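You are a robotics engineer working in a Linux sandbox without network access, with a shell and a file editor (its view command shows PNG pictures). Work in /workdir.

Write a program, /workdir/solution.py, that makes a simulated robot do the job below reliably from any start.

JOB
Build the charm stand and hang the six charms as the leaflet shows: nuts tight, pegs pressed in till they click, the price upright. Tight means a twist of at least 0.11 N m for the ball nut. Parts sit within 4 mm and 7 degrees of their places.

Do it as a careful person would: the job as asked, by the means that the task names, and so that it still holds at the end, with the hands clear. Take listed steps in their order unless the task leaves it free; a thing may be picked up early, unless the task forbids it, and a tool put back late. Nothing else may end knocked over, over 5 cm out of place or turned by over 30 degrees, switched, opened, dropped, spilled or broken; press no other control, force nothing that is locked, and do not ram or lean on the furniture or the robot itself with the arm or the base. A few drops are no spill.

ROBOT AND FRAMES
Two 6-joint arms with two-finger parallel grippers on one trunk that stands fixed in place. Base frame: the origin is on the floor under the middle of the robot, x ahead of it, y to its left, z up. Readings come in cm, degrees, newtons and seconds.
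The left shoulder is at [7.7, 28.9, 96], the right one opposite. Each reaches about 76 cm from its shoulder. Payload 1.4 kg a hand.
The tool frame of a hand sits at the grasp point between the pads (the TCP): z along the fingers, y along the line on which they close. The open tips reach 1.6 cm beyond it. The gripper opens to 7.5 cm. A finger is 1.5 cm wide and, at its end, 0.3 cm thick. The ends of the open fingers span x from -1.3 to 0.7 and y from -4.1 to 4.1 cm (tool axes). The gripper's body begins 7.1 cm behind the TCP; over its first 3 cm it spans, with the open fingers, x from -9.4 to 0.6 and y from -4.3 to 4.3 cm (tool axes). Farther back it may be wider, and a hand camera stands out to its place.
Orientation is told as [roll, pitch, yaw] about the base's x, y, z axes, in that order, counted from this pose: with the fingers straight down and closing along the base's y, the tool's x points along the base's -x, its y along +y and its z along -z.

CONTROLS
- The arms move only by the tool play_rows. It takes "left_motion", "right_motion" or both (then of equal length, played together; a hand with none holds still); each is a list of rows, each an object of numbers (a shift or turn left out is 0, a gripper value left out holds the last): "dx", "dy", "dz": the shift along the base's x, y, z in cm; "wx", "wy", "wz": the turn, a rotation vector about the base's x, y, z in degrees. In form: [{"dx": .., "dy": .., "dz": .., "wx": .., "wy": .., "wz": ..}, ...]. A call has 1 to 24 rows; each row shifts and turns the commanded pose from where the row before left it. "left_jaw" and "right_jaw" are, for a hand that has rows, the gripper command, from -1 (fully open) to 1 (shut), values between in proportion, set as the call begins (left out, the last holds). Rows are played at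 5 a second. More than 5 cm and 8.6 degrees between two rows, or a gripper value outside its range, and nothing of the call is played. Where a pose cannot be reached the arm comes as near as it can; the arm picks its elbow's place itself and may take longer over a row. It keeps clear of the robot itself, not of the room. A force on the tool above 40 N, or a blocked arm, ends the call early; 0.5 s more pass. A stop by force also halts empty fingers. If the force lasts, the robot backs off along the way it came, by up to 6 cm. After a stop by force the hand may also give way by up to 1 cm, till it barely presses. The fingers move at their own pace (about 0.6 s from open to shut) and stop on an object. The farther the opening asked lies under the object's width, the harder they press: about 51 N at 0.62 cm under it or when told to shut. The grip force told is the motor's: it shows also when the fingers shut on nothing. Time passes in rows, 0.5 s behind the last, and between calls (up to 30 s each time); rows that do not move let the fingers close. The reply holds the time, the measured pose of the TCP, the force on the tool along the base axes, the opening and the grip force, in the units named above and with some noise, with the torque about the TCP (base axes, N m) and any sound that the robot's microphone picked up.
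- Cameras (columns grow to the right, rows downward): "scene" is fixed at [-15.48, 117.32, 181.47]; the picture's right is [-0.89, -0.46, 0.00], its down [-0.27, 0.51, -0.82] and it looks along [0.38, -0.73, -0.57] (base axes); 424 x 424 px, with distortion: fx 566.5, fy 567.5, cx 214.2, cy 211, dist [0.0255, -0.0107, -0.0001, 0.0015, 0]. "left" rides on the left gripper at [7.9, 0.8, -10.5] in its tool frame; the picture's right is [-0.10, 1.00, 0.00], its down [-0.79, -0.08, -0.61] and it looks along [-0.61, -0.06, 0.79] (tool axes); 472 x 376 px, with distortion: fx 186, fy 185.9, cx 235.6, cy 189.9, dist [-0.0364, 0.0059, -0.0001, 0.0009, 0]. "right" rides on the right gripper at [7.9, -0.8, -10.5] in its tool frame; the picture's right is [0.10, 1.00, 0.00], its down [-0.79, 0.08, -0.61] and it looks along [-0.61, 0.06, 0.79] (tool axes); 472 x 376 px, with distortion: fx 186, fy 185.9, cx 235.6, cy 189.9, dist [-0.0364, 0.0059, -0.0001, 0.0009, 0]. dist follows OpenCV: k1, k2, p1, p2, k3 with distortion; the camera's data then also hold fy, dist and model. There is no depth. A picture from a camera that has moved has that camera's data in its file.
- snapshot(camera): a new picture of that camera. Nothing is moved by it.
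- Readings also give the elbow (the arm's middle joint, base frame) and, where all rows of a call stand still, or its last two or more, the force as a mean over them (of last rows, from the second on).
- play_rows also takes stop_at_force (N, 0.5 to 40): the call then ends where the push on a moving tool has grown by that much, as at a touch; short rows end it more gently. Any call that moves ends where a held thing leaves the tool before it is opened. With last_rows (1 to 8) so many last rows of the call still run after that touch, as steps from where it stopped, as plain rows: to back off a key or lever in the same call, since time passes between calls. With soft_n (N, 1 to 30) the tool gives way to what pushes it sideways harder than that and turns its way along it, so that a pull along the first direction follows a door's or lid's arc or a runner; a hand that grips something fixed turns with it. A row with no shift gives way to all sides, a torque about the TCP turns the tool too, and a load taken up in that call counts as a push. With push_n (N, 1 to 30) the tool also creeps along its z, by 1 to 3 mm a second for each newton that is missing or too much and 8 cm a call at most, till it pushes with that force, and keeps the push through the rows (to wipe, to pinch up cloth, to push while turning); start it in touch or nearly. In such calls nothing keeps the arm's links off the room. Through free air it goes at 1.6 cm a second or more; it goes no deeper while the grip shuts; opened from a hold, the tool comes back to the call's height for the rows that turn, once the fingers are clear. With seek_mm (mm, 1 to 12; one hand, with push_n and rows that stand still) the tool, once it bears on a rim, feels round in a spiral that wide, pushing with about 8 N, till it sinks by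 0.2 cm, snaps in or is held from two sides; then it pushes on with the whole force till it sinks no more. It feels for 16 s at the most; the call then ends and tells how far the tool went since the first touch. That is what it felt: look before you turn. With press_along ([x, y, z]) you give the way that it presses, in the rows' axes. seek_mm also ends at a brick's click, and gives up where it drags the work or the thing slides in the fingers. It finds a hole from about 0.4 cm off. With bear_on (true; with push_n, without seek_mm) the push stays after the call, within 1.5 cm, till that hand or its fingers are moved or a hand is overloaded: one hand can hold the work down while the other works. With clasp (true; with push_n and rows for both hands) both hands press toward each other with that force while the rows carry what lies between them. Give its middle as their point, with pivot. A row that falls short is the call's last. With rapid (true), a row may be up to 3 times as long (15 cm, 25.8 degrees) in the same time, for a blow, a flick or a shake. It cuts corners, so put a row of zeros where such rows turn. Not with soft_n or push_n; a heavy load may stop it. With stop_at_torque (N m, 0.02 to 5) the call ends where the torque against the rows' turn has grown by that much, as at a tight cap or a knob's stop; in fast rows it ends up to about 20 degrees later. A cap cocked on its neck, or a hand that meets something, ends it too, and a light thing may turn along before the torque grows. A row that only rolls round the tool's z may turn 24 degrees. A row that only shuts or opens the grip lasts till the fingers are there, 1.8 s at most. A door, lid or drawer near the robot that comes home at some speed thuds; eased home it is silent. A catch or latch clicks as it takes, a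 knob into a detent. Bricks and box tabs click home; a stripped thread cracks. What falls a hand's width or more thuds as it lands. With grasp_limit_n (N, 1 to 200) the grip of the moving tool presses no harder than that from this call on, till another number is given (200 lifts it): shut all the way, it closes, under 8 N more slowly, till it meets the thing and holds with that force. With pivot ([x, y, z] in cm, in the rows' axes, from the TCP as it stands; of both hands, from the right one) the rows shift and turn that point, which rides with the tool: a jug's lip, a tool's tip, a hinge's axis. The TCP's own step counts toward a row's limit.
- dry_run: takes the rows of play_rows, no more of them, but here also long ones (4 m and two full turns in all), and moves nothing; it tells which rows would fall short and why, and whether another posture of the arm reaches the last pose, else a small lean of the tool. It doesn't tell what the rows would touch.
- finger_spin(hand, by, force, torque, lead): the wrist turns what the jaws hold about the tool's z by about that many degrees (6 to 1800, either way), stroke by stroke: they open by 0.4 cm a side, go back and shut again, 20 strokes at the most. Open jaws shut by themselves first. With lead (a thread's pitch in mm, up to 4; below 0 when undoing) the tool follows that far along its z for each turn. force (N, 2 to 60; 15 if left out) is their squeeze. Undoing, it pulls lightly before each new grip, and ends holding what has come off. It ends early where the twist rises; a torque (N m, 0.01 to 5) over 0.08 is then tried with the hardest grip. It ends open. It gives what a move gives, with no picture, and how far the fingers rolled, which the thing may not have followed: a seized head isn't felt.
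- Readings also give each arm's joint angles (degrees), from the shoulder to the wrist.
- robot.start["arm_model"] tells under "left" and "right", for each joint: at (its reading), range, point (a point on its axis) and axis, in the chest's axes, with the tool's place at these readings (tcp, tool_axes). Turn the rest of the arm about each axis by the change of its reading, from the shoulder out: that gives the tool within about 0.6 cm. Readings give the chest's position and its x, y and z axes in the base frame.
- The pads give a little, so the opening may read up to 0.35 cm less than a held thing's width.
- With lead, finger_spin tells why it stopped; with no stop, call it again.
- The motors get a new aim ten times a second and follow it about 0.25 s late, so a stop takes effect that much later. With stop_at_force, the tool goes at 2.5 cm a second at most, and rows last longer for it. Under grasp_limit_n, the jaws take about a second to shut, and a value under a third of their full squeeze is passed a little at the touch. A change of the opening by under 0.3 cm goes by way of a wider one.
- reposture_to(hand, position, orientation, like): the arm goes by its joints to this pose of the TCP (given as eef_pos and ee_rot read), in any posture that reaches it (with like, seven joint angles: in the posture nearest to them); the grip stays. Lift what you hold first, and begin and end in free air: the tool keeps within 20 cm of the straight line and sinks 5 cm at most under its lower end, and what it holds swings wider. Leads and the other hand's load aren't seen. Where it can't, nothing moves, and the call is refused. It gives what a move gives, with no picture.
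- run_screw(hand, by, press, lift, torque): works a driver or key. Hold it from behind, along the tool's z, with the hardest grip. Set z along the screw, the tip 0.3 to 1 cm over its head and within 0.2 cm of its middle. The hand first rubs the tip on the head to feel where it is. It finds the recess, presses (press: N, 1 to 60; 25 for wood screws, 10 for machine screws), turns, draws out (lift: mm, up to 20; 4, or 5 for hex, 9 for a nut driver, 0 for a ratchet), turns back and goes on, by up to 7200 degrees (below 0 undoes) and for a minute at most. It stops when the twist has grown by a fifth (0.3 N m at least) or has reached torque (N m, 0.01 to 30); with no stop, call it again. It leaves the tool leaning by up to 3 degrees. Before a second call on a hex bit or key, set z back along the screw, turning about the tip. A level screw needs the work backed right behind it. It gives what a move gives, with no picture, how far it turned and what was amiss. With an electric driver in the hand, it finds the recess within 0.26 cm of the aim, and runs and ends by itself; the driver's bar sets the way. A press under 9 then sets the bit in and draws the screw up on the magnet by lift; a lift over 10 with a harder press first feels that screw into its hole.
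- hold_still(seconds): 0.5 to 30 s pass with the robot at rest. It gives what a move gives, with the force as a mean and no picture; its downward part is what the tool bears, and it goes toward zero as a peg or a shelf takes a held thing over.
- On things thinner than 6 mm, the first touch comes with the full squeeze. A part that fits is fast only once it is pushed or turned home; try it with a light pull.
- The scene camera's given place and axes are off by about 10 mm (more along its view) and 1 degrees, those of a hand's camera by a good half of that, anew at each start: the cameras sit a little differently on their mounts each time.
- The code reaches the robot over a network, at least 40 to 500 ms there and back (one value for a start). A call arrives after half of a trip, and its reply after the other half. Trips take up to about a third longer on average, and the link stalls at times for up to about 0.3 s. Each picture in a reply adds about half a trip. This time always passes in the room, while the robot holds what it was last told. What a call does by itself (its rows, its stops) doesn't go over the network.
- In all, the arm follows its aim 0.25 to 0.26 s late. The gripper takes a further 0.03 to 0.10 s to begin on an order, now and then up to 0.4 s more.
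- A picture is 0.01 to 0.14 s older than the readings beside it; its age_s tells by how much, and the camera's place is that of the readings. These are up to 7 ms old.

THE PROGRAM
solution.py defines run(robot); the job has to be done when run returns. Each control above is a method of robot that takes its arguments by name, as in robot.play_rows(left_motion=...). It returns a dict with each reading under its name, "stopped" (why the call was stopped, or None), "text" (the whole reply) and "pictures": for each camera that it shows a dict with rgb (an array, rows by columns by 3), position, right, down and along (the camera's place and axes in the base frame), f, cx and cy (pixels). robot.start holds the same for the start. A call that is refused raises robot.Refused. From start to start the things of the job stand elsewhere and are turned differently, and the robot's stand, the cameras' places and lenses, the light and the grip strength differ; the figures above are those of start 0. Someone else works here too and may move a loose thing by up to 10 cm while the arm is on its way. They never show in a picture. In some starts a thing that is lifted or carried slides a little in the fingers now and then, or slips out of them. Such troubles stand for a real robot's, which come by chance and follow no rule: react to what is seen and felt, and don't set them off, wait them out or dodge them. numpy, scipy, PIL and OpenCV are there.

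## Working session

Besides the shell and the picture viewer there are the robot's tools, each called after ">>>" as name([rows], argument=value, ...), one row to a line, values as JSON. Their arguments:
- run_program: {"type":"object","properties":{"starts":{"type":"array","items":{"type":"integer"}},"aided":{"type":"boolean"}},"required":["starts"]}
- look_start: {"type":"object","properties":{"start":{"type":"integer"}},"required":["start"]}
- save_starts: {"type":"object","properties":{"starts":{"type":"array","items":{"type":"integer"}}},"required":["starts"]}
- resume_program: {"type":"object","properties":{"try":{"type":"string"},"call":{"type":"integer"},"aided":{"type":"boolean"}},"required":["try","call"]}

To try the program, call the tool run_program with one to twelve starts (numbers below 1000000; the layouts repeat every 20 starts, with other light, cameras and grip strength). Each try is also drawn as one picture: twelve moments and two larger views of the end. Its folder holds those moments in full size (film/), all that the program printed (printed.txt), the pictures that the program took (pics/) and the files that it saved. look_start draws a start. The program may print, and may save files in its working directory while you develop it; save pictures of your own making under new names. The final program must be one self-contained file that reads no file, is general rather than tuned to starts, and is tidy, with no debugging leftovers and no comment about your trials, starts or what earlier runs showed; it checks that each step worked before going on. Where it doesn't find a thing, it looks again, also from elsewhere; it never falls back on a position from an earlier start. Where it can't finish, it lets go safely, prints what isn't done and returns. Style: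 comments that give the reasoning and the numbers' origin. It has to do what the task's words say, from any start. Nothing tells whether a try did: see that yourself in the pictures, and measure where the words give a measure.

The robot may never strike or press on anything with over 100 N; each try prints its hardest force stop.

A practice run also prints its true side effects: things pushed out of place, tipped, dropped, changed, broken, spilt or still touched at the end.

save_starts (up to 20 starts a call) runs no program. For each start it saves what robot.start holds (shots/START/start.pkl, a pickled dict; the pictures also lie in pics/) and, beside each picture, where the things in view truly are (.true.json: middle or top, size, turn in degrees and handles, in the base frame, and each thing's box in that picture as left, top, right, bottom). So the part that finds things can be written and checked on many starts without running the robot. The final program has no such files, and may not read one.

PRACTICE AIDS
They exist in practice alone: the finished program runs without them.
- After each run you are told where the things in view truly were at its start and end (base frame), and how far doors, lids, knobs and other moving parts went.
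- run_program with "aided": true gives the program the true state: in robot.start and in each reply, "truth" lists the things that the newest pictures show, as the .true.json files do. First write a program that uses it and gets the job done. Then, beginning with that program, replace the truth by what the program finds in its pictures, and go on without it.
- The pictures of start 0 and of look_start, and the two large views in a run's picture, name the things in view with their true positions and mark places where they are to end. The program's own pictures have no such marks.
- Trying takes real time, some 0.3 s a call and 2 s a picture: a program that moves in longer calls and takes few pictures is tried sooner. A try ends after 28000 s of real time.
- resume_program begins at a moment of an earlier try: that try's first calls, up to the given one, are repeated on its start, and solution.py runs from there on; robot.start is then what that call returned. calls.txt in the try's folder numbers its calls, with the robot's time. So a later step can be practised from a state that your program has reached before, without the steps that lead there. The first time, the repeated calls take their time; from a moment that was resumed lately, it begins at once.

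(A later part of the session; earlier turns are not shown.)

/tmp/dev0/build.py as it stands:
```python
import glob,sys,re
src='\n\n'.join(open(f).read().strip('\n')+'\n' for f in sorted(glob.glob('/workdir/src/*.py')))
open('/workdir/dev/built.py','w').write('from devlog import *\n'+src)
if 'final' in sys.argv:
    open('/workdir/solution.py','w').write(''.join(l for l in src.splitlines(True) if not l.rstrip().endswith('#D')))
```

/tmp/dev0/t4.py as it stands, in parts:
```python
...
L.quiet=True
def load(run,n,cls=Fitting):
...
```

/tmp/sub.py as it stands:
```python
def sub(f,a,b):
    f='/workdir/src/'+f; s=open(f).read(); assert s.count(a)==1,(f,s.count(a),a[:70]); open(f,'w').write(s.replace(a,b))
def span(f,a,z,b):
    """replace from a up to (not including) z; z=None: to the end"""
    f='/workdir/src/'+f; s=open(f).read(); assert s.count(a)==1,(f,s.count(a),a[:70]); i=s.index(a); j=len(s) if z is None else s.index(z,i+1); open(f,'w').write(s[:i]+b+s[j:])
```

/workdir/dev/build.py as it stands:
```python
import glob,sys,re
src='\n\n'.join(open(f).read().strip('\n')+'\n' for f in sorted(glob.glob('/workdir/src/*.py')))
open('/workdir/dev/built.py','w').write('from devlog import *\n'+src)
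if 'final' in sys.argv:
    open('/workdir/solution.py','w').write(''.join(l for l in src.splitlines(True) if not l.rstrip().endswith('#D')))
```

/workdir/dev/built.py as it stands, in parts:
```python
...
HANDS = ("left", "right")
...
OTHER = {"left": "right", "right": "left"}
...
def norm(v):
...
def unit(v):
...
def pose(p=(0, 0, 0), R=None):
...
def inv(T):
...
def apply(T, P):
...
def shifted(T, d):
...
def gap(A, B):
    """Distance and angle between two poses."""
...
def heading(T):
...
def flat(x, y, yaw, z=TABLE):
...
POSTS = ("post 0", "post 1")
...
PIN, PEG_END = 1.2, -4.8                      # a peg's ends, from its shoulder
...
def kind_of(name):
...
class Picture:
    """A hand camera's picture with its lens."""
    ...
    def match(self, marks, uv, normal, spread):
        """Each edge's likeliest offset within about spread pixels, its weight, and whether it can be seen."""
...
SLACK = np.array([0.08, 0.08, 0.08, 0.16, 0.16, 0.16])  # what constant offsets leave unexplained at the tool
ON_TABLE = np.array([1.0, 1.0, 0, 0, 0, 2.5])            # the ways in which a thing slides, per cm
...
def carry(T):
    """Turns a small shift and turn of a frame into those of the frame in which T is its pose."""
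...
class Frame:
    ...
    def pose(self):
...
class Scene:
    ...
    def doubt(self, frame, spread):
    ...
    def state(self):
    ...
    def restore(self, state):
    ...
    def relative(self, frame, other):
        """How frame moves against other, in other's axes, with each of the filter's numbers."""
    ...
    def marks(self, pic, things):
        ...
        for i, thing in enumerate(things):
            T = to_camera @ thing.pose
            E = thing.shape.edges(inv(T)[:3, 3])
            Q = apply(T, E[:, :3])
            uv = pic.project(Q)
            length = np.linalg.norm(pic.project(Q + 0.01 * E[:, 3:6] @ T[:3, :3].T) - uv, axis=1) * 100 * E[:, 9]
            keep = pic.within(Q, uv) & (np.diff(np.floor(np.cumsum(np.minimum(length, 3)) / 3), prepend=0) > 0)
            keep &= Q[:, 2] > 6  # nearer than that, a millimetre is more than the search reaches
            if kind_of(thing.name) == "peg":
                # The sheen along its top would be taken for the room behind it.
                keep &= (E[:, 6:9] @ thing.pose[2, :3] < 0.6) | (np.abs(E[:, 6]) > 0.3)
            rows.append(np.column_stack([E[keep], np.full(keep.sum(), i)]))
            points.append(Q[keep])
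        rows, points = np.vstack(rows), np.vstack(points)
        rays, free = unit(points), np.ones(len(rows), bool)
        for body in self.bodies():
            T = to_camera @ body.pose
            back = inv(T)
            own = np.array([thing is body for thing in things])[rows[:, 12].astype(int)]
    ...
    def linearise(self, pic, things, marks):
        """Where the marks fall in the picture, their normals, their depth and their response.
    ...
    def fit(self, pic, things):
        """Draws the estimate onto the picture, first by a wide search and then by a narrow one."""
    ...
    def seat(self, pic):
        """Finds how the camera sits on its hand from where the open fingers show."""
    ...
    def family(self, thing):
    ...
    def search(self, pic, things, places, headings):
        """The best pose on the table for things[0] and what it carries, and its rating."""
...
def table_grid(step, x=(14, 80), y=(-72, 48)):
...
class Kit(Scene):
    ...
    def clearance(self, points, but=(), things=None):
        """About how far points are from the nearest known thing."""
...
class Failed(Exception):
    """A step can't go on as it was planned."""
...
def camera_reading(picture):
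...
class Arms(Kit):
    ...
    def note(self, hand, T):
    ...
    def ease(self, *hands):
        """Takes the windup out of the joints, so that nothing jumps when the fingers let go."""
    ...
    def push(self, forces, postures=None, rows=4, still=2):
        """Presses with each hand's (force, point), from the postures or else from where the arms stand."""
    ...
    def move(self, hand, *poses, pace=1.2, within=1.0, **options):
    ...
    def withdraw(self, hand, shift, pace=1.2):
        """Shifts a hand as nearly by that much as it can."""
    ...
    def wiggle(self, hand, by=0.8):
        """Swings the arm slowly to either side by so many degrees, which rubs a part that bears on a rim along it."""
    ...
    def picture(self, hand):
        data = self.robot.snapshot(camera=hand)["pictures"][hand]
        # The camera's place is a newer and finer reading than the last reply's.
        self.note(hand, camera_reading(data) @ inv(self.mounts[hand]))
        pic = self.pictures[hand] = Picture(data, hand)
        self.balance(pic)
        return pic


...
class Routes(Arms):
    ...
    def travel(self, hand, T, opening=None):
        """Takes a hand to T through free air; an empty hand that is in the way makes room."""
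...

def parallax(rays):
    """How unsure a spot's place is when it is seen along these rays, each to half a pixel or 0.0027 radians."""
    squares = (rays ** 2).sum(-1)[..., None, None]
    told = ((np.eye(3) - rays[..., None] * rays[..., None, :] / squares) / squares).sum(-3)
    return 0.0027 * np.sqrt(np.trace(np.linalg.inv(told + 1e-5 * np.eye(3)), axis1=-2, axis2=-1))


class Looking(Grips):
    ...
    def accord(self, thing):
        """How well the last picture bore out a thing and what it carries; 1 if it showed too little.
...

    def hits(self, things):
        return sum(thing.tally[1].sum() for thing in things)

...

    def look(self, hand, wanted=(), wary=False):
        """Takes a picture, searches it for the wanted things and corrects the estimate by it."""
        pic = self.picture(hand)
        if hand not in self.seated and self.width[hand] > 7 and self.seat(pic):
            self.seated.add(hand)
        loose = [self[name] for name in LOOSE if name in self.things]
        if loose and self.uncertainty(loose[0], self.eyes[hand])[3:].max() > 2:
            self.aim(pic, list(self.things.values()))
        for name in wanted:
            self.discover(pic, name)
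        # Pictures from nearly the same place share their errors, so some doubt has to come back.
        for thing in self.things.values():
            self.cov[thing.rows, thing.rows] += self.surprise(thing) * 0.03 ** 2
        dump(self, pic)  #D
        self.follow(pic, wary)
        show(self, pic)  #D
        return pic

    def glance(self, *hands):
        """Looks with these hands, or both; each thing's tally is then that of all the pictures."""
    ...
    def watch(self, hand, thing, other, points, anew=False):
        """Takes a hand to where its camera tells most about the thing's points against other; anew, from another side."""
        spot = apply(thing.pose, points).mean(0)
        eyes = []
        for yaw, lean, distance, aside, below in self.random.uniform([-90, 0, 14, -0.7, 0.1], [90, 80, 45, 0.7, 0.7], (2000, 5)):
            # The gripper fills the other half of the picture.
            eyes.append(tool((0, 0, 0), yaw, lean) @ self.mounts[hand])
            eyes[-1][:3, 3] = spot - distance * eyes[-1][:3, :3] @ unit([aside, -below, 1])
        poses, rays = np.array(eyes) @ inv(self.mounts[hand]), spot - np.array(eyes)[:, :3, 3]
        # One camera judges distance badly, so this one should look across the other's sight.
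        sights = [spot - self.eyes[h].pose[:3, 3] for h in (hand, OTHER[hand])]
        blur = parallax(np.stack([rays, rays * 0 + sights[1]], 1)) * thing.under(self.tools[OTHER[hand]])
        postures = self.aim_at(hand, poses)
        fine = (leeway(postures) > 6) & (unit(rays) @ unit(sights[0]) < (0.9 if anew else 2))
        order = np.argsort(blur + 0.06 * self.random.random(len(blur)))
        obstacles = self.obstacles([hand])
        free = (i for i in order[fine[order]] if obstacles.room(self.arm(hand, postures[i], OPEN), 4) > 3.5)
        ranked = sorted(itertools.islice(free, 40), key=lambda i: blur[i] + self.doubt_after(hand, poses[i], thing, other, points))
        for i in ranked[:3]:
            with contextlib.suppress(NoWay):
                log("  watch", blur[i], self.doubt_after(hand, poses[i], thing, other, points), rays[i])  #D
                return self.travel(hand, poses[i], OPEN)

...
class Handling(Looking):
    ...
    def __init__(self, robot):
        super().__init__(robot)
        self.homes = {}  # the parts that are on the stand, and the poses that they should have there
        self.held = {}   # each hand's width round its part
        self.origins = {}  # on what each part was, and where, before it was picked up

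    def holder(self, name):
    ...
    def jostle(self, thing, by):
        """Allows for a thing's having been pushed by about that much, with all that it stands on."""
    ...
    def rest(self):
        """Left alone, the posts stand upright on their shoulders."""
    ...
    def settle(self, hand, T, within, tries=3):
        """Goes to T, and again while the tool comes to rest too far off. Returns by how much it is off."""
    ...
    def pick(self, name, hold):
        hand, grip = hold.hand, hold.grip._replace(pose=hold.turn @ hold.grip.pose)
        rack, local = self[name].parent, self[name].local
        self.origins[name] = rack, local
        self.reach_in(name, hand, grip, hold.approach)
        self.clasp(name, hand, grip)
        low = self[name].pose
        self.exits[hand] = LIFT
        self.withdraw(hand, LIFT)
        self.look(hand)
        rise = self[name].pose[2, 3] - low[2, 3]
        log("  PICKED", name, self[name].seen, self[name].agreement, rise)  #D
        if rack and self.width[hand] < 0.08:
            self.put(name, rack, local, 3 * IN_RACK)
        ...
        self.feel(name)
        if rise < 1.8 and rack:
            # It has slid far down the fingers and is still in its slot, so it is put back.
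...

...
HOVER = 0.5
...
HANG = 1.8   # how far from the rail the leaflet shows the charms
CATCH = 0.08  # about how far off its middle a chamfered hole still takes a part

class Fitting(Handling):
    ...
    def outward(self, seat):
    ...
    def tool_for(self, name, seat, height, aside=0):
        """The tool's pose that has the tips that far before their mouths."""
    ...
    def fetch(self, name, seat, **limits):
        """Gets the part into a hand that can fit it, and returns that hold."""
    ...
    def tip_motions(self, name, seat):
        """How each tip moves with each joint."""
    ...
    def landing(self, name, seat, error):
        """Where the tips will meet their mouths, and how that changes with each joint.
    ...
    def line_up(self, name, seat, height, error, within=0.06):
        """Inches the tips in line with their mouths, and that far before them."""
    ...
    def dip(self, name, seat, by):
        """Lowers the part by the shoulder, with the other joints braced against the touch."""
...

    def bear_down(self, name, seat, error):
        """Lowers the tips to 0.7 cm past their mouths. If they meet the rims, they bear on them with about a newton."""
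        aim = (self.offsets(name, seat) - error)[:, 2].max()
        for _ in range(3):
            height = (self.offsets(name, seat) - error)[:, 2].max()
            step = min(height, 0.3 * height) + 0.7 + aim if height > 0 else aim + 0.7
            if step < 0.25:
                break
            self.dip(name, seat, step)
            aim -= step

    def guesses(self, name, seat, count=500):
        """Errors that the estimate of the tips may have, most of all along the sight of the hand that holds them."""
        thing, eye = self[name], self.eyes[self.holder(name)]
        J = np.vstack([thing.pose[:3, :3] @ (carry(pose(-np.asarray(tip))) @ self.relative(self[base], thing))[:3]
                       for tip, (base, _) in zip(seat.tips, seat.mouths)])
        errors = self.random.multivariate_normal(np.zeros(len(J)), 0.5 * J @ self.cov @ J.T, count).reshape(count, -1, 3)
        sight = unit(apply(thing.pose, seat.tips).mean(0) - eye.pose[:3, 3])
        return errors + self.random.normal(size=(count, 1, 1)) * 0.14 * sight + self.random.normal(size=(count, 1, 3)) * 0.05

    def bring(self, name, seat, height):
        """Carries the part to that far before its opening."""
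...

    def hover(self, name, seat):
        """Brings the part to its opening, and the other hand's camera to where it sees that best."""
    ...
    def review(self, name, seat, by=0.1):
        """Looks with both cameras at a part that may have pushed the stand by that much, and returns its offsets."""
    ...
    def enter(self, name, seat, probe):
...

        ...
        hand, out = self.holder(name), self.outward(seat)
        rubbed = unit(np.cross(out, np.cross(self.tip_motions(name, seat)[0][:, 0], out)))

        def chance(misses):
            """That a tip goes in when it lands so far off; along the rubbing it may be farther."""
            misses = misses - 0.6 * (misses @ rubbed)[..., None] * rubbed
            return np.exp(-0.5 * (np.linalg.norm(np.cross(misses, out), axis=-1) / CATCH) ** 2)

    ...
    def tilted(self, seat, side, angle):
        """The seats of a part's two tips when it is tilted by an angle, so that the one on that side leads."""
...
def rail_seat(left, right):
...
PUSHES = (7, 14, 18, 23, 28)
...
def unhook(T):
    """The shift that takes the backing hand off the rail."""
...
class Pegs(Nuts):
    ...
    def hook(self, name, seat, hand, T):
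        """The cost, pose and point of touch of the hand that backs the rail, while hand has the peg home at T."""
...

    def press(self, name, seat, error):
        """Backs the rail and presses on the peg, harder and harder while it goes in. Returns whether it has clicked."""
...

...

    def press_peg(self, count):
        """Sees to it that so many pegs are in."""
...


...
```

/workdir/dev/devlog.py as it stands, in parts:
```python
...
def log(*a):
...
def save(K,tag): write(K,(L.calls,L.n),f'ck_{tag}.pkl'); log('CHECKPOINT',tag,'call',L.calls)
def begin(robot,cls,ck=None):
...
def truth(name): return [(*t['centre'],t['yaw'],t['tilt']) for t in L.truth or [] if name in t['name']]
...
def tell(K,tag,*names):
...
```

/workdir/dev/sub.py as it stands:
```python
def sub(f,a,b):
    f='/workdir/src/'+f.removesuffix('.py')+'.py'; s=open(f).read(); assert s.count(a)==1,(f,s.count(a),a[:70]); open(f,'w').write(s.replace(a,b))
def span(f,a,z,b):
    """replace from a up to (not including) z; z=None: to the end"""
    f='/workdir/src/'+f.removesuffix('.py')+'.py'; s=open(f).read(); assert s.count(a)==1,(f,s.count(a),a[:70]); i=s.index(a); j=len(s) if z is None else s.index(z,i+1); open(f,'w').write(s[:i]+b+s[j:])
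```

```bash
cd /workdir; python3 - <<'E'
import sys; sys.path.insert(0,'/workdir/dev')
from sub import *
sub('50_arms','''        data = self.robot.snapshot(camera=hand)["pictures"][hand]
        # The camera's place is a newer and finer reading than the last reply's.
        self.note(hand, camera_reading(data) @ inv(self.mounts[hand]))
        pic = self.pictures[hand] = Picture(data, hand)
''','''        """A picture from where the last reply left the hand. The place told with it has a bias of its own, so it isn't used."""
        pic = self.pictures[hand] = Picture(self.robot.snapshot(camera=hand)["pictures"][hand], hand)
''')
span('75_fitting','    def bear_down','    def guesses','''    def bear_down(self, name, seat, error):
        """Lowers the tips to 0.7 cm past their mouths, or till they bear on the rims with a newton, and rubs them there."""
        told = (self.offsets(name, seat) - error)[:, 2].max()
        for _ in range(3):
            # Tips that are still high may only have been held back by the shoulder's friction.
            step = told + 0.7 + 0.5 * max((self.offsets(name, seat) - error)[:, 2].max() - 0.1, 0) * (told < 0)
            if step < 0.12:
                break
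            self.dip(name, seat, step)
            told = -0.7
        self.wiggle(self.holder(name))

''')
span('65_looking','    def hits(self','    def look(','''    def tallied(self, things):
        """How many of their edges' points the last picture could show, and how many it bore out."""
        return sum(thing.tally.sum(1) for thing in things)

    def strayed(self, pic, thing):
        """The new pose of a loose thing that the picture shows elsewhere, or None."""
        family, (x, y) = self.family(thing), thing.pose[:2, 3]
        nut = kind_of(thing.name) == "nut"
        places = table_grid(0.6 if nut else 1.0, (x - 12, x + 12), (y - 12, y + 12))
        places = places[self.clearance(places + Z, [thing]) > 1.0]
        headings = [0] if nut else heading(thing.pose) + np.arange(-18, 19, 6)
        T, rating = self.search(pic, [thing] + [part for part in family if part is not thing], places, headings)
        log("   strayed?", thing.name, self.accord(thing), rating, T is not None and gap(T, thing.pose))  #D
        if rating > (0.65 if nut else 0.45) and gap(T, thing.pose)[0] > 0.7:
            return flat(*T[:2, 3], heading(T))
        return None

    def slid(self, pic, thing):
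        """The shift by which a long part has slid along itself, or None. Only its ends and holes can tell."""
        marks, axis = self.marks(pic, [thing]), LONG_AXIS[kind_of(thing.name)]
        shifts = np.outer(np.arange(-40, 41) * 0.12, axis)
        moved = np.tile(marks, (len(shifts), 1))
        moved[:, :3] += np.repeat(shifts, len(marks), 0)
        uv, normal, *_ = self.linearise(pic, [thing], moved)
        hits = (pic.match(moved, uv, normal, np.full(len(moved), 1.3))[1] > 0.2).reshape(len(shifts), -1).sum(1)
        best = (hits - 0.8 * np.abs(shifts @ axis)).argmax()
        log("   slid?", thing.name, hits[40], hits[best], shifts[best] @ axis)  #D
        return shifts[best] if hits[best] > hits[40] + 4 and norm(shifts[best]) > 0.4 else None

    def follow(self, pic, wary=False):
        """Corrects the estimate by a picture. Where that fits badly, bolder explanations are tried."""
        things, before = list(self.things.values()), self.state()

        def try_out(about, change, *args):
            nonlocal before
            after, (seen, hits) = self.state(), self.tallied(about)
            self.restore(before)
            change(*args)
            changed = self.state()
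            self.fit(pic, things)
            more_seen, more_hits = self.tallied(about) - (seen, hits)
            if more_hits > 2 and 2 * more_hits - more_seen > 9 + 0.08 * seen:
                log("   BETTER", about[0].name if about is not things else "refit", hits, seen, self.tallied(about), about[0].pose[:2, 3])  #D
                before = changed
            else:
                self.restore(after)

        self.fit(pic, things)
        if self.tallied(things) @ (1, -2) > 0:
            try_out(things, self.doubt, self.tools[pic.hand], 5 * SLACK)
        for thing in things:
            if thing.parent is None and self.accord(thing) < (0.7 if wary else 0.4):
                T = self.strayed(pic, thing)
                if T is not None:
                    try_out(self.family(thing), self.put, thing.name, None, T, ON_TABLE)
            free = thing.parent is None or thing.parent in self.tools.values()
            if free and kind_of(thing.name) in LONG_AXIS and thing.agreement > 0.4 and self.tallied([thing]) @ (1, -1) > 7:
                shift = self.slid(pic, thing)
                if shift is not None:
                    spread = 0.3 * ON_TABLE if thing.parent is None else [0.2, 0.2, 0.2, 1, 1, 1]
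                    try_out([thing], self.put, thing.name, thing.parent, thing.local @ pose(shift), spread)

''')
sub('65_looking','''

def parallax''','''LONG_AXIS = {"post": Z, "rail": Y}


def parallax''')
sub('65_looking','''        order = np.argsort(blur''','''        if kind_of(thing.name) == "peg":
            fine &= unit(rays)[:, 2] < -0.34  # in a level view it would merge with the pegs that are in
        order = np.argsort(blur''')
sub('70_handling','''        if rise < 1.8 and rack:''','''        if rise < 0.9 and rack:''')
span('85_pegs','    def press(self','    def press_peg','''    def press(self, name, seat):
        """Backs the rail and presses on the peg, harder and harder while it goes in. Returns whether it has clicked."""
        hand, rail = self.holder(name), self["rail"]
        other = OTHER[hand]
        before = self.offsets(name, seat)[0]
        _, G, edge = self.hook(name, seat, hand, self.tool_for(name, seat, -PIN))
        if G is None:
            raise Failed("no room to back the rail")
        if other not in self.exits:
            self.travel(other, shifted(rail.pose @ G, unhook(rail.pose @ G)), 0.01)
            self.look(other)
            self.exits[other] = unhook(rail.pose @ G)
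        self.settle(other, rail.pose @ G, 0.2, 2)
        self.jostle(rail, 0.3)
        self.sounds, postures = "", dict(self.q)
        for force in PUSHES:
            out = self.outward(seat)
            self.push({hand: (-force * out, apply(self[name].pose, PIN * X)),
                       other: (force * (out - Z), apply(rail.pose, edge))}, postures)
            if "snap" in self.sounds:
                log("  snapped", force)  #D
                break
            # A pin that has found its hole goes in by 0.5 cm at the first push, and doesn't skid.
            if force in PUSHES[::2]:
                moved = self.review(name, seat, 0.25)[0] - before
                log("  pressed", force, moved)  #D
                if norm(np.cross(moved, out)) > 0.65 or -moved @ out < (0.4 if force > PUSHES[0] else -0.1):
                    break
        self.ease(hand, other)
        return "snap" in self.sounds

    def poke(self, name, seat, error):
        """Rubs the pin on the rail, which rocks back at a touch, and presses. Only that tells whether it has found the hole."""
        hand, out = self.holder(name), self.outward(seat)
        other = OTHER[hand]
        self.withdraw(hand, -((self.offsets(name, seat) - error)[0] @ out + 0.5) * out, 0.5)
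        self.line_up(name, seat, min((self.offsets(name, seat) - error)[0] @ out, -0.35), error, 0.08)
        log("  touched", self.offsets(name, seat).ravel())  #D
        self.wiggle(hand, 0.4)
        offsets = self.review(name, seat, 0.4)
        log("  rubbed", offsets.ravel(), (offsets - error)[0] @ out, truth("rail"))  #D
        for _ in range(2):
            if self.press(name, seat):
                return np.array([True]), offsets
            # A pin that is partly in takes the rail along when it is drawn back.
            self.withdraw(hand, 1.3 * out, 0.5)
            drawn = self.review(name, seat, 0.5)[0] - offsets[0]
            log("  drawn", drawn)  #D
            if drawn @ out > 0.15:
                break
        else:
            self.flaws.append("a peg sticks in its hole, but hasn't clicked")
            return np.array([True]), offsets
        self.withdraw(other, self.exits.pop(other))
        self.jostle(self["plinth"], 0.4)
        self.rest()
        self.move(hand, self.tool_for(name, seat, 1.0))
        self.watch(other, self[name], self[seat.base], seat.tips, anew=True)
        self.review(name, seat, 0.05)
        return np.array([False]), offsets

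''')
sub('70_handling','''        self.origins = {}''','''        self.flaws = []  # what has to be left imperfect
        self.origins = {}''')
E
python3 dev/build.py; cd dev; cat > t25.py <<'E'
from t4 import *
import time
L.quiet=False; L.f=None
for run,ns in (('039_start86',[20,21,22,23,24,25,27,29]),('038_start79',[51,52,53,54,55,56,60,61,64,66])):
    for n in ns:
        K,p,t=load(run,n,Job); t0=time.time(); print('--',run,n); K.follow(p,wary=n in (52,53,54,55)); 
        nm='post 1' if '86' in run else 'rail'
        print('   ',K[nm].pose[:3,3],K[nm].agreement,K[nm].seen,round(time.time()-t0,2))
E
python3 t25.py | grep -v surprise
```

```text
-- 039_start86 20
   slid? post 1 134 154 -0.72
   BETTER post 1 131 150 [165 154] [57.28 15.95]
    [57.28 15.95 78.68] 0.9333333333333333 165 0.28
-- 039_start86 21
   slid? post 1 131 151 -1.08
   BETTER post 1 112 125 [147 135] [ 47.6  -14.68]
    [ 47.6  -14.68  86.08] 0.9183673469387755 147 0.26
-- 039_start86 22
   slid? post 1 89 102 -1.08
   BETTER post 1 78 101 [122 104] [ 47.61 -14.43]
    [ 47.61 -14.43  86.23] 0.8524590163934426 122 0.38
-- 039_start86 23
   slid? post 1 87 102 -1.2
   BETTER post 1 85 105 [125 108] [ 47.63 -14.4 ]
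    [ 47.63 -14.4   86.24] 0.864 125 0.35
-- 039_start86 24
   strayed? plinth 0.33 0.32 (6.693713798039361, 1.2534354941451387)
   slid? post 1 40 52 -1.08
   BETTER post 1 39 64 [89 73] [ 47.86 -14.38]
    [ 47.86 -14.38  86.42] 0.8202247191011236 89 0.54
-- 039_start86 25
   slid? post 1 46 67 -1.08
   BETTER post 1 41 61 [83 72] [ 58.76 -19.57]
    [ 58.76 -19.57  78.03] 0.8674698795180723 83 0.18
-- 039_start86 27
   slid? post 1 55 69 -1.2
   slid? rail 65 68 0.12
    [ 59.22 -19.68  78.66] 0.7450980392156863 51 0.33
-- 039_start86 29
   slid? post 1 59 71 -0.96
   BETTER post 1 36 53 [68 62] [ 61.38 -19.19]
   slid? rail 60 66 0.12
    [ 61.38 -19.19  77.6 ] 0.9117647058823529 68 0.31
-- 038_start79 51
   strayed? peg rack 0.36 0.77 (0.022421639409385824, 1.0009656935941957)
   strayed? rail 0.0 0.7 (10.159050749171307, 0.1265250873151004)
   BETTER rail 0 99 [91 79] [35.05  0.35]
   slid? rail 80 81 0.48
    [35.05  0.35 74.  ] 0.8681318681318682 91 0.69
-- 038_start79 52
   strayed? peg rack 0.66 0.76 (0.09399981768322127, 0.009000345816303624)
   strayed? charm rack 0.58 0.4 (0.5448777344546075, 1.0860578857767884)
    [35.07  0.64 74.  ] 1.0 81 0.57
-- 038_start79 53
   strayed? peg rack 0.54 0.39 (0.25875623966159744, 0.44936130841825583)
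   slid? rail 70 91 4.32
   BETTER rail 40 58 [46 45] [35.33  4.69]
   strayed? charm rack 0.59 0.55 (0.11646401273445903, 0.4147833116337725)
    [35.33  4.69 74.  ] 0.9782608695652174 46 0.69
-- 038_start79 54
   strayed? peg rack 0.68 0.53 (0.1819040153567034, 1.031509151488746)
   slid? rail 93 117 3.72
   BETTER rail 56 74 [79 77] [35.28  4.47]
   strayed? charm rack 0.65 0.37 (0.5230320066447689, 0.03036178925271105)
    [35.28  4.47 74.  ] 0.9746835443037974 79 0.72
-- 038_start79 55
   strayed? peg rack 0.55 0.4 (0.3176844101517089, 0.45715927408849655)
   slid? rail 81 108 3.72
   BETTER rail 49 68 [65 60] [35.33  4.53]
   strayed? charm rack 0.6 0.56 (0.07732863756714561, 0.14442155307721305)
   strayed? nut 1 0.5 0.47 (0.014199310691878044, 0.0027997636823156305)
    [35.33  4.53 74.  ] 0.9230769230769231 65 0.79
-- 038_start79 56
    [35.16  0.73 74.  ] 1.0 100 0.14
-- 038_start79 60
   slid? rail 78 86 -1.08
    [ 33.61 -12.13  88.59] 0.7096774193548387 93 0.22
-- 038_start79 61
   slid? rail 67 83 -1.08
    [ 33.59 -12.14  88.59] 0.7792207792207793 77 0.19
-- 038_start79 64
   slid? rail 38 70 3.24
   BETTER rail 37 71 [55 49] [60.65  3.73]
    [60.65  3.73 94.25] 0.8909090909090909 55 0.29
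-- 038_start79 66
   slid? rail 51 82 2.88
   BETTER rail 45 73 [62 56] [60.4   3.77]
    [60.4   3.77 93.12] 0.9032258064516129 62 0.28
```

```bash
cd /workdir; cat > solution.py <<'E'
import sys; sys.path.insert(0,'/workdir/dev')
from built import *
@guarded
def run(robot):
    K=begin(robot,Job,'039_start89/ck_right_post')
    for h in HANDS: K.doubt(K.tools[h],[.15,.15,.15,0,0,0])
    seat=rail_seat(*POSTS); name='rail'
    hold=K.fetch(name,seat)
    ends=K.tilted(seat,OTHER[hold.hand],2.8); s=ends[0]
    K.hover(name,s); K.move(hold.hand,K.tool_for(name,s,0.7)); K.glance(); save(K,'hover')
    h=hold.hand; u=np.array([.62,.78,0]); v=np.array([.78,-.62,0])
    for a,b in [(0,0),(.25,0),(-.25,0),(.45,0),(-.45,0),(0,.15),(0,-.15),(0,.28),(0,-.28),(.25,.15),(-.25,-.15),(0,0)]:
        e=(a*u+b*v)[None]
        K.line_up(name,s,HOVER,e); L_=K.landing(name,s,e)[1][0]+e[0]
        K.bear_down(name,s,e); r=K.offsets(name,s)[0]
        c=K.review(name,s)[0]
        log('EXP',(a,b),'landing',L_@u,L_@v,'read',r@u,r@v,r[2],'seen',c@u,c@v,c[2],truth('post')[-1:],truth('plinth'))
        K.dip(name,s,-0.9+min(c[2],0)); K.rest()
        if K.offsets(name,s)[0,2]<0.2: K.dip(name,s,-0.7)
        if c[2]<-0.2: K.glance()
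E
```

```text
(no output)
```

>>> resume_program(try="039_start89", call=120, aided=true)

```text
start 89: the program ran to its end; ended at 338 s after 138 calls; force stops 0; side effects: cs rail is still touched; picture: runs/042_start89/film.png
truly, at the start (base frame, cm): stand plinth middle [61.2, 3.1, 74.9], turned -91.0 degrees; stand post middle [59.8, 33.7, 83.5], turned -90.0 degrees; stand post middle [59.8, 26.7, 83.5], turned -90.0 degrees; peg rail middle [36.8, -4.2, 75.2], turned -91.0 degrees; star charm middle [52.3, -30.3, 77.8], turned -90.0 degrees; flower charm middle [43.2, -24.8, 77.9], turned -90.0 degrees; cloud charm middle [61.3, -30.2, 77.5], turned -90.0 degrees; butterfly charm middle [52.2, -24.7, 77.8], turned -90.0 degrees; tree charm middle [43.3, -30.4, 77.8], turned -90.0 degrees; house charm middle [61.2, -24.6, 77.8], turned -90.0 degrees; header sign middle [51.3, 30.2, 77.9], turned -90.0 degrees; price board middle [43.3, 30.2, 77.7], turned -90.0 degrees; ball nut middle [51.1, 17.3, 75.2], turned 106.0 degrees; ball nut middle [33.4, 35.7, 75.2], turned -54.0 degrees; charm peg middle [44.8, 3.6, 75.8], turned -72.0 degrees; charm peg middle [46.1, -0.3, 75.8], turned -72.0 degrees
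truly, at the end (base frame, cm): stand plinth middle [59.6, -1.0, 74.9], turned -84.0 degrees; stand post middle [60.3, 13.3, 82.9], turned -84.0 degrees; stand post middle [63.3, -14.9, 82.9], turned 96.0 degrees; peg rail middle [61.8, -0.9, 94.6], turned -84.0 degrees; star charm middle [52.3, -30.3, 77.8], turned -90.0 degrees; cloud charm middle [61.3, -30.2, 77.5], turned -90.0 degrees; butterfly charm middle [52.2, -24.7, 77.8], turned -90.0 degrees; house charm middle [61.2, -24.6, 77.8], turned -90.0 degrees; header sign middle [51.3, 30.2, 77.9], turned -90.0 degrees; price board middle [43.3, 30.2, 77.7], turned -90.0 degrees; ball nut middle [51.1, 17.3, 75.2], turned 106.0 degrees; ball nut middle [33.4, 35.7, 75.2], turned -54.0 degrees; charm peg middle [44.8, 3.6, 75.8], turned -72.0 degrees; charm peg middle [46.1, -0.3, 75.8], turned -72.0 degrees; charm peg middle [47.4, -4.3, 75.8], turned -72.0 degrees; charm peg middle [48.6, -8.3, 75.8], turned -72.0 degrees
```

```bash
cd /workdir; grep -E 'EXP|watch|CHECKP|surprise rail|CRASH' runs/042_start89/log.txt | sed 's/  */ /g' | cut -c1-220
```

```text
[144|221] watch 0.1 0.07 [ 11.82 13.07 -11.92]
[149|227] CHECKPOINT hover call 149
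[156|235] EXP (0, 0) landing 0.04 -0.0 read 0.03 -0.08 -1.01 seen 0.12 -0.05 -1.08 [(63.3, -14.8, 82.9, 96.0, 0)] [(59.6, -1.0, 74.9, -84.0, 0)]
[164|242] EXP (0.25, 0) landing 0.2 -0.04 read 0.15 -0.2 -1.31 seen 0.07 -0.08 -1.41 [(63.2, -14.9, 82.9, 96.0, 1)] [(59.6, -1.0, 74.9, -84.0, 0)]
[174|252] EXP (-0.25, 0) landing -0.2 -0.02 read -0.21 -0.03 0.04 seen -0.15 -0.02 -0.01 [(63.3, -14.9, 82.9, 96.0, 0)] [(59.6, -1.0, 74.9, -84.0, 0)]
[185|263] EXP (0.45, 0) landing 0.51 -0.08 read 0.65 -0.07 0.09 seen 0.56 -0.07 0.0 [(63.4, -14.8, 82.9, 96.0, 1)] [(59.6, -1.0, 74.9, -84.0, 0)]
[193|272] EXP (-0.45, 0) landing -0.44 -0.08 read -0.41 -0.07 -0.01 seen -0.46 -0.07 -0.02 [(63.4, -14.8, 82.9, 96.0, 0)] [(59.6, -1.0, 74.9, -84.0, 0)]
[201|280] EXP (0, 0.15) landing 0.07 0.09 read 0.12 -0.02 -1.48 seen 0.06 0.02 -1.48 [(63.3, -14.9, 82.9, 96.0, 0)] [(59.6, -1.0, 74.9, -84.0, 0)]
[210|289] EXP (0, -0.15) landing -0.02 -0.08 read -0.19 -0.06 0.06 seen -0.21 -0.04 0.01 [(63.3, -14.9, 82.9, 96.0, 1)] [(59.6, -1.0, 74.9, -84.0, 0)]
[222|301] EXP (0, 0.28) landing -0.09 0.3 read -0.14 0.32 0.03 seen -0.18 0.27 -0.02 [(63.4, -14.8, 82.9, 96.0, 0)] [(59.6, -1.0, 74.9, -84.0, 0)]
[230|310] EXP (0, -0.28) landing -0.05 -0.24 read -0.14 -0.23 0.07 seen -0.09 -0.2 0.01 [(63.3, -14.9, 82.9, 96.0, 0)] [(59.6, -1.0, 74.9, -84.0, 0)]
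[238|319] EXP (0.25, 0.15) landing 0.22 0.13 read 0.22 -0.0 -1.78 seen 0.01 -0.01 -1.75 [(63.3, -14.9, 82.9, 96.0, 0)] [(59.6, -1.0, 74.9, -84.0, 0)]
[247|327] EXP (-0.25, -0.15) landing -0.31 -0.11 read -0.34 -0.12 0.07 seen -0.35 -0.12 0.0 [(63.3, -14.9, 82.9, 96.0, 0)] [(59.6, -1.0, 74.9, -84.0, 0)]
[255|336] EXP (0, 0) landing 0.05 -0.01 read 0.08 -0.13 -1.64 seen 0.05 -0.08 -1.66 [(63.3, -14.9, 82.9, 96.0, 0)] [(59.6, -1.0, 74.9, -84.0, 0)]
```

```bash
cd /workdir; python3 - <<'E'
import sys; sys.path.insert(0,'/workdir/dev')
from sub import *
span('75_fitting','    def guesses','    def bring','''    def guesses(self, name, seat, count=500):
        """Errors that the estimate of the tips may have, most of all along each camera's sight."""
        thing = self[name]
        J = np.vstack([thing.pose[:3, :3] @ (carry(pose(-np.asarray(tip))) @ self.relative(self[base], thing))[:3]
                       for tip, (base, _) in zip(seat.tips, seat.mouths)])
        errors = self.random.multivariate_normal(np.zeros(len(J)), 0.5 * J @ self.cov @ J.T, count).reshape(count, -1, 3)
        sights = unit([apply(thing.pose, seat.tips).mean(0) - eye.pose[:3, 3] for eye in self.eyes.values()])
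        return errors + self.random.normal(size=(count, 1, 5)) @ np.vstack([0.11 * sights, 0.06 * np.eye(3)])

''')
sub('75_fitting','''        rubbed = unit(np.cross(out, np.cross(self.tip_motions(name, seat)[0][:, 0], out)))

        def chance(misses):
            """That a tip goes in when it lands so far off; along the rubbing it may be farther."""
            misses = misses - 0.6 * (misses @ rubbed)[..., None] * rubbed
''','''
        def chance(misses):
            """That a tip goes in when it lands so far off."""
''')
sub('75_fitting','CATCH = 0.08 ','CATCH = 0.1 ')
E
python3 dev/build.py; cat dev/simall.sh; cat dev/sim.py 2>/dev/null | head -80; cat dev/t12.py dev/t13.py | head -50; ls /tmp/sim* | head
```

```text
#!/bin/bash
# simall.sh starts...
cd /workdir/dev; python3 build.py; a=(); b=(); i=0; for s in "$@"; do if ((i++%2)); then a+=($s); else b+=($s); fi; done
NOBUILD=1 python3 sim.py "${a[@]}" > /tmp/s1.txt 2>&1 & NOBUILD=1 python3 sim.py "${b[@]}" > /tmp/s2.txt 2>&1; wait; python3 brief.py /tmp/s1.txt /tmp/s2.txt 
"""Offline run of the whole flow with perfect sight and contact-free motion: sim.py STARTS"""
from fake import *
import built,traceback
class Ideal:
    class Refused(Exception): pass
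    def __init__(s,st):
        s.start=pickle.load(open(f'/workdir/shots/{st}/start.pkl','rb')); s.K=None; s.clock=0; s.calls=0; s.last=s.start; s.want={}; s.bad=set(); s.least=9
        s.q={h:posture(h,tool_reading(s.start,h)) for h in HANDS}; s.cmd={h:s.q[h].copy() for h in HANDS}; s.w=dict.fromkeys(HANDS,7.5); s.strokes=0
    def reply(s,stopped=None):
        r={'stopped':stopped,'text':'','clock':s.clock}; s.calls+=1; L.calls=s.calls; L.clock=s.clock
        for h in HANDS:
            T=chain(h,s.q[h])[0]; r[h+'_eef_pos']=T[:3,3]; r[h+'_ee_rot']=Rotation.from_matrix(T[:3,:3]@DOWN).as_euler('xyz',degrees=True); r[h+'_gripper_width']=s.w[h]
        return r
    def reposture_to(s,hand,**k): s.cmd[hand]=s.q[hand].copy(); s.clock+=1; return s.reply()
    def play_rows(s,**k):
        K=s.K; hands=[h for h in HANDS if h+'_motion' in k]; n=len(k[hands[0]+'_motion']); s.clock+=n*.2+.7
        for h in hands:
            if h+'_jaw' in k: s.w[h]=3.75*(1-k[h+'_jaw']) or s.want.get(h,2.6)
            O=K.obstacles([h]) if n>4 else None; load=[(t.shape,inv(K.tools[h].pose)@t.pose) for t in K.load(h)]
            for row in k[h+'_motion']:
                T=chain(h,s.cmd[h])[0]; d=np.array([row.get(x,0) for x in ('dx','dy','dz','wx','wy','wz')])
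                s.cmd[h]=posture(h,pose(T[:3,3]+d[:3],rot(d[3:])@T[:3,:3])); t=trailing(h,s.q[h]); c=s.cmd[h]-K.bearing(h,s.q[h]); s.q[h]=np.clip(s.q[h],c-t,c+t)
                if O and d.any() and s.tag=='travel':
                    B=K.arm(h,s.q[h],s.w[h]); r=O.room(B+[(sh,B[2][1]@T) for sh,T in load],2); s.least=min(s.least,r)
        if 'stop_at_torque' in k:
            s.strokes+=1
            if s.strokes%4 in (3,0): return s.reply('torque grew')
        return s.reply()
class Sim(Job):
    def look(s,hand,*a,**k):
        s.robot.clock+=1.5; s.robot.looks=getattr(s.robot,'looks',0)+1
        for t in s.things.values(): t.tally=np.array([[20,20],[20,20]])
        s.cov*=0.5
    def push(s,forces,*a,**k): s.sounds+='snap'*(max(norm(f) for f,_ in forces.values())>6)
    def route(s,*a): s.asked=a; return super().route(*a)
    def travel(s,*a,**k):
        s.robot.tag='travel'
        try: return super().travel(*a,**k)
        finally: s.robot.tag=''
    def clasp(s,name,hand,grip): s.robot.want[hand]=grip.width-.1; super().clasp(name,hand,grip); s.robot.want.pop(hand); s[name].local=twist(s.random.normal(size=6)*IN_FINGERS*(2 if kind_of(name)=='peg' else 1.2))@s[name].local
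    def grab(s,name,hold,force): s.robot.want[hold.hand]=hold.grip.width-.1; super().grab(name,hold,force); s.robot.want.pop(hold.hand)
    def feel(s,name): pass
    def wiggle(s,hand,by=0): s.robot.clock+=3.3
    def catch_thread(s,name,seat,error): return np.array([True]),s.offsets(name,seat)
    def tighten(s,name): s[name].local=s.homes[name]; s.robot.strokes=0; super().tighten(name)
    def enter(s,name,seat,probe):
        r=super().enter(name,seat,probe); e=s.q[s.holder(name)][2]; s.notes.append(f'e{e:.0f}'+' ELBOW'*int(e<42)); return r
    def hand_over(s,*a): s.notes.append('HAND'); super().hand_over(*a)
    def set_down(s,*a): s.notes.append('RELAY'); super().set_down(*a)
    def pick(s,name,hold): s.notes.append(f'{hold.hand[0]}{hold.cost:.1f}'+(' ASKEW %.0f'%rotvec(hold.turn)[2] if name=='header' and abs(rotvec(hold.turn)[2])>1 else '')); super().pick(name,hold)
    def let_go(s,name,seat,*a,**k):
        if name in CHARMS and abs(heading(seat.local))>1: s.notes.append('ASKEW %.0f'%heading(seat.local))
        super().let_go(name,seat,*a,**k)
    def next_hole(s):
        r=super().next_hole(); s.notes.append(f'hole {2.5-r[0].local[1,3]/4.6+1:.0f} {r[1]} tilt {r[3]} plan {s.pressing(r[1],r[0],r[2],grips_of(s.starts(r[1])))[0] if not s.holder(r[1]) else 0:.1f}'); return r
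    def draw_near(s,n,h,f,*r):
        a=s[n].pose; super().draw_near(n,h,f,*r); b=s[n].pose
        if gap(a,b)[0]>.1: s.notes.append(f'{n} {a[:2,3].round()} {heading(a):.0f} ({f(a):.1f}) -> {b[:2,3].round()} {heading(b):.0f} ({f(b):.1f})')
def make(st):
    R=Ideal(st); R.tag=''; K=Sim(R); R.K=K; W=world(Job,st)
    for n,t in W.things.items(): K.put(n,t.parent and K[t.parent.name],t.local,np.zeros(6))
    K.random=np.random.default_rng(int(os.environ.get('SEED',0))+st)
    for h in HANDS: K.joints[h].nudge(K.random.normal(size=6)*JOINT_OFFSETS*.8)
    K.cov*=0.01; K.pictures={h:Picture(R.start['pictures'][h],h) for h in HANDS}; K.take_stock(); K.notes=[]
    return K
if __name__=='__main__':
  L.quiet=not os.environ.get('V')
  for st in map(int,sys.argv[1:]):
    K=make(st); R=K.robot; t0=time.time(); out=[]
    if st==5 and not hasattr(K,'turn_round'): K['plinth'].local=K['plinth'].local@pose(R=rot([0,0,180]))
    for what,step,*args in K.steps():
        what=what or 'DRAW'
        K.notes=[]; R.least=9
        if what.startswith(tuple(os.environ.get('SKIP','#').split(','))): continue
        for i in range(2):
            K.whim=.7*i
            try: step(*args); break
            except Failed as e:
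                K.notes.append('FAILED '+str(e)+' @'+'>'.join(f.name for f in traceback.extract_tb(e.__traceback__)[1:]))
                write(K,getattr(K,'asked',None),f'/tmp/sim_{st}_{what.replace(" ","_")}_{i}.pkl')
from sim import *
L.quiet=True
def ld(f,st):
    K0=make(st); K,ex=restore(f'/tmp/sim_{f}.pkl',K0); K.robot=K0.robot; K.robot.K=K; K.robot.q=dict(K.q); K.robot.cmd=dict(K.command); K.robot.w=dict(K.width); K.st=st; return K,ex
def show_holds(K,H,place,n=6):
    print('  ',len(H),[(h.hand[0],round(float(h.cost),1),tuple(h.grip.pose[:3,3].round(1).tolist()),describe(place@h.turn@h.grip.pose)) for h in H[:n]])
if __name__=='__main__':
    K,_=ld('0_right_post_0',0); n='post 1'; print(K.holder(n),K['plinth'].pose[:2,3],K[n].pose[:3,3])
    show_holds(K,K.starts(n),K[n].pose); s=post_seat(-1); show_holds(K,K.end_holds(n,s),K.goal(s))
    K,_=ld('9_star_0',9); n='star'; print(K.holder(n),K['plinth'].pose[:2,3],K[n].pose[:3,3],heading(K[n].pose))
    show_holds(K,K.starts(n),K[n].pose); s=charm_seat(0); show_holds(K,K.end_holds(n,s,slack=1.2),K.goal(s))
from t12 import *
import glob
def culprit(K,hand,q,width):
    B=K.arm(hand,q,width); load=[(t.shape,B[2][1]@inv(K.tools[hand].pose)@t.pose) for t in K.load(hand)]
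    named={f'fixed{i}':[b] for i,b in enumerate(K.fixed)}; named.update({n:[(t.shape,t.pose)] for n,t in K.things.items() if not t.under(K.tools[hand])}); named['other']=K.arm(OTHER[hand],K.q[OTHER[hand]],K.width[OTHER[hand]])
    r=[(round(float(Obstacles(o).room([b],3)),2),n,'fore wrist palm f0 f1 load load'.split()[i]) for n,o in named.items() for i,b in enumerate(B+load)]
    return sorted(r)[:3]
if __name__=='__main__':
  for f in sorted(glob.glob('/tmp/sim_*_0.pkl'),key=os.path.getmtime)[-22:]:
    f=f[9:-4]; st=int(f.split('_')[0]); K,ex=ld(f,st)
    if ex is None: continue
    hand,goal,width=ex; t=time.time()
    try: K.route(hand,goal,width); continue
    except NoWay: pass
    print(f,hand,'%.0fs'%(time.time()-t),'q',K.q[hand].round(),'goal',goal.round(),'w',round(width,1),'\n   start',culprit(K,hand,K.q[hand],width),'\n   goal',culprit(K,hand,goal,width))
/tmp/sim_12_house_0.pkl
/tmp/sim_12_house_1.pkl
/tmp/simall.txt
```

```bash
cd /workdir; tail -12 dev/sim.py; (cd dev; NOBUILD=1 SKIP='left nut,right nut' python3 sim.py 15 3 11 14 18 > /tmp/s1.txt 2>&1 &) ; cat src/55_routes.py | head -90; cat dev/top.py | head -30
```

```text
                K.recover()
        else:
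            if any(K.load(h) for h in HANDS) and what[:3]=='peg': break
            for h in HANDS:
                for t in K.load(h): K.forget(t.name); K.jaws(h,7.5)
            if isinstance(args[-1],Seat):
                n=args[0] if isinstance(args[0],str) else 'header' if what=='header' else next(p for p in list(K.things)+list(K.lost) if p[:4]=='peg ' and p!='peg rack' and p not in K.homes); seat=args[-1]
                K.put(n,K[seat.base],seat.local,np.zeros(6)); K.homes[n]=seat.local
        if R.least<0.15: K.notes.append(f'ROOM {R.least:.2f}')
        if K.notes: out.append(what.replace('stand within reach','DRAW')+': '+' '.join(K.notes))
        if what==os.environ.get('LAST'): break
    print(f'== {st} calls {R.calls} looks {R.looks} clock {R.clock:.0f} cpu {time.time()-t0:.0f}:',' | '.join(out),flush=True)
# ---------------------------------------------------------------- keeping clear


PARKED = {"left": ((28, 35, 104), -25, 28), "right": ((28, -35, 104), 25, 28)}  # TCP, heading and lean
WALL = -51.0  # the nearest that the wall may be


class Obstacles:
    """Bodies, as (shape, pose) pairs, that stand still while others move among them."""

    def __init__(self, bodies):
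        self.points = np.vstack([apply(T, shape.skin) for shape, T in bodies])
        planes = [solid[0] @ inv(T) for shape, T in bodies for solid in shape.solids]
        self.firsts = np.cumsum([0] + [len(p) for p in planes[:-1]])
        self.planes = np.vstack(planes)

    def room(self, bodies, enough=1.0):
        """The least distance to other bodies, up to enough."""
        corners = np.vstack([apply(T, shape.corners) for shape, T in bodies])
        outside = self.planes[:, :3] @ corners.T + self.planes[:, 3:]
        least = min(enough, np.maximum.reduceat(outside, self.firsts).min())
        if least <= 0:
            return least
        points = self.points[((self.points > corners.min(0) - least) & (self.points < corners.max(0) + least)).all(1)]
        for shape, T in bodies if len(points) else ():
            local = apply(inv(T), points)
            for planes, middle, radius, _ in shape.solids:
                near = local[np.einsum("ij,ij->i", local - middle, local - middle) < (radius + least) ** 2]
                if len(near):
                    least = min(least, (planes[:, :3] @ near.T + planes[:, 3:]).max(0).min())
        return least


def bare_box(lo, hi):
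    """A solid so large that only its faces matter."""
    return Shape().solid(cuboid(lo, hi), spacing=500)


class Routes(Arms):
    """Moves that keep clear of the things, of the room and of the other arm."""

    def __init__(self, robot):
        super().__init__(robot)
        self.forearm = Shape().solid(cuboid((-3, -3.2, -3.5), (FORE, 3.2, 5)), spacing=2.5)
        self.wrist = Shape().solid(cuboid((-3.3, -3.3, -10), (9, 3.3, 3.3)), spacing=2.0)
        self.busy = set()  # the empty hands that have to stay where they are
        self.exits = {}    # for a hand that is close in among things, the shift that gets it out
        # The platform that the arms stand on and the mast on it, as dry_run tells them.
        self.fixed = [(bare_box((-40, -50, 0), (17, 50, 88)), np.eye(4)), (bare_box((-20, -8, 0), (-3, 8, 200)), np.eye(4))]
        self.furnish(np.eye(4), WALL)

    def furnish(self, room, wall):
        """Enters the table, and the wall at its right end, in the room's frame. A fingertip may brush the table."""
        self.fixed[2:] = [(bare_box((20, -150, 0), (150, 150, TABLE - 0.15)), room),
                          (bare_box((-50, -150, 0), (150, wall, 200)), room)]

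    def gripper(self, hand, T, width):
        fingers = [(finger.shape, T @ pose(s * width / 2 * Y)) for s, finger in zip((1, -1), self.fingers[hand])]
        return [(self.tools[hand].shape, T)] + fingers

    def arm(self, hand, q, width):
        """The bodies from the forearm to the fingers at the readings q."""
        T, points, axes = self.joints[hand].links(q)
        along, up = unit(points[3] - points[2]), unit(points[3] - points[4])
        return [(self.forearm, pose(points[2], np.column_stack([along, axes[2], np.cross(along, axes[2])]))),
                (self.wrist, pose(points[3], np.column_stack([np.cross(axes[2], up), axes[2], up]))),
                *self.gripper(hand, T @ self.tools[hand].local, width)]

    def load(self, hand):
        return [thing for thing in self.things.values() if thing.under(self.tools[hand])]

    def obstacles(self, hands, but=()):
        """Everything but these hands, what they carry and the things but."""
        moving = [self.tools[hand] for hand in hands] + list(but)
        bodies = [(thing.shape, thing.pose) for thing in self.things.values() if not any(map(thing.under, moving))]
        for hand in set(HANDS) - set(hands):
            bodies += self.arm(hand, self.q[hand], self.width[hand])
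        return Obstacles(self.fixed + bodies)

    def route(self, hand, goal, width):
        """A free way to a posture. The arm strays from the start, so it should get clear of things quickly."""
        obstacles = self.obstacles([hand])
        other = Obstacles(self.arm(OTHER[hand], self.q[OTHER[hand]], self.width[OTHER[hand]]))
        load = [(thing.shape, inv(self.tools[hand].pose) @ thing.pose) for thing in self.load(hand)]

        def room(q, enough):
            """The room to the things and to the other arm."""
            bodies = self.arm(hand, q, width)
            carried = [(shape, bodies[2][1] @ T) for shape, T in load]
            return np.array([obstacles.room(bodies + carried, enough), other.room(bodies, enough + 1.5)])
"""top views: top.py STARTS -> v/a.png"""
from sim import *
def top(K,label,sc=4.2):
    im=np.full((int(72*sc),int(112*sc),3),255,np.uint8); P=lambda p:np.int32(np.c_[(46-p[:,1])*sc,(86-p[:,0])*sc])
    for y in range(-60,50,10): cv2.line(im,*map(tuple,P(np.array([[14,y],[86,y]])).tolist()),(225,225,225) if y else (170,170,170))
    for x in range(20,90,10): cv2.line(im,*map(tuple,P(np.array([[x,-66],[x,46]])).tolist()),(225,225,225) if x!=50 else (170,170,170))
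    for shape,T in [(t.shape,t.pose) for t in K.things.values()]+K.fixed[4:]:
        cv2.polylines(im,[cv2.convexHull(P(apply(T,shape.corners)))],True,(0,0,200) if shape is K['plinth'].shape else (60,60,60))
    for t in tr(K.st):
        if not any(k in t['name'] for k in ('charm','post','rail','nut','plinth','price','header')): p=P(np.array([t['centre']]))[0]; cv2.circle(im,tuple(p.tolist()),3,(200,0,0),-1); cv2.putText(im,t['name'][:12],tuple((p+4).tolist()),0,.35,(200,0,0))
    cv2.putText(im,label,(4,18),0,.7,(0,0,0),2); return im
if __name__=='__main__':
    L.quiet=True; ims=[]
    for st in map(int,sys.argv[1:]): K=make(st); K.st=st; ims.append(top(K,str(st)))
    sheet(ims,3,'/workdir/v/a.png')
```

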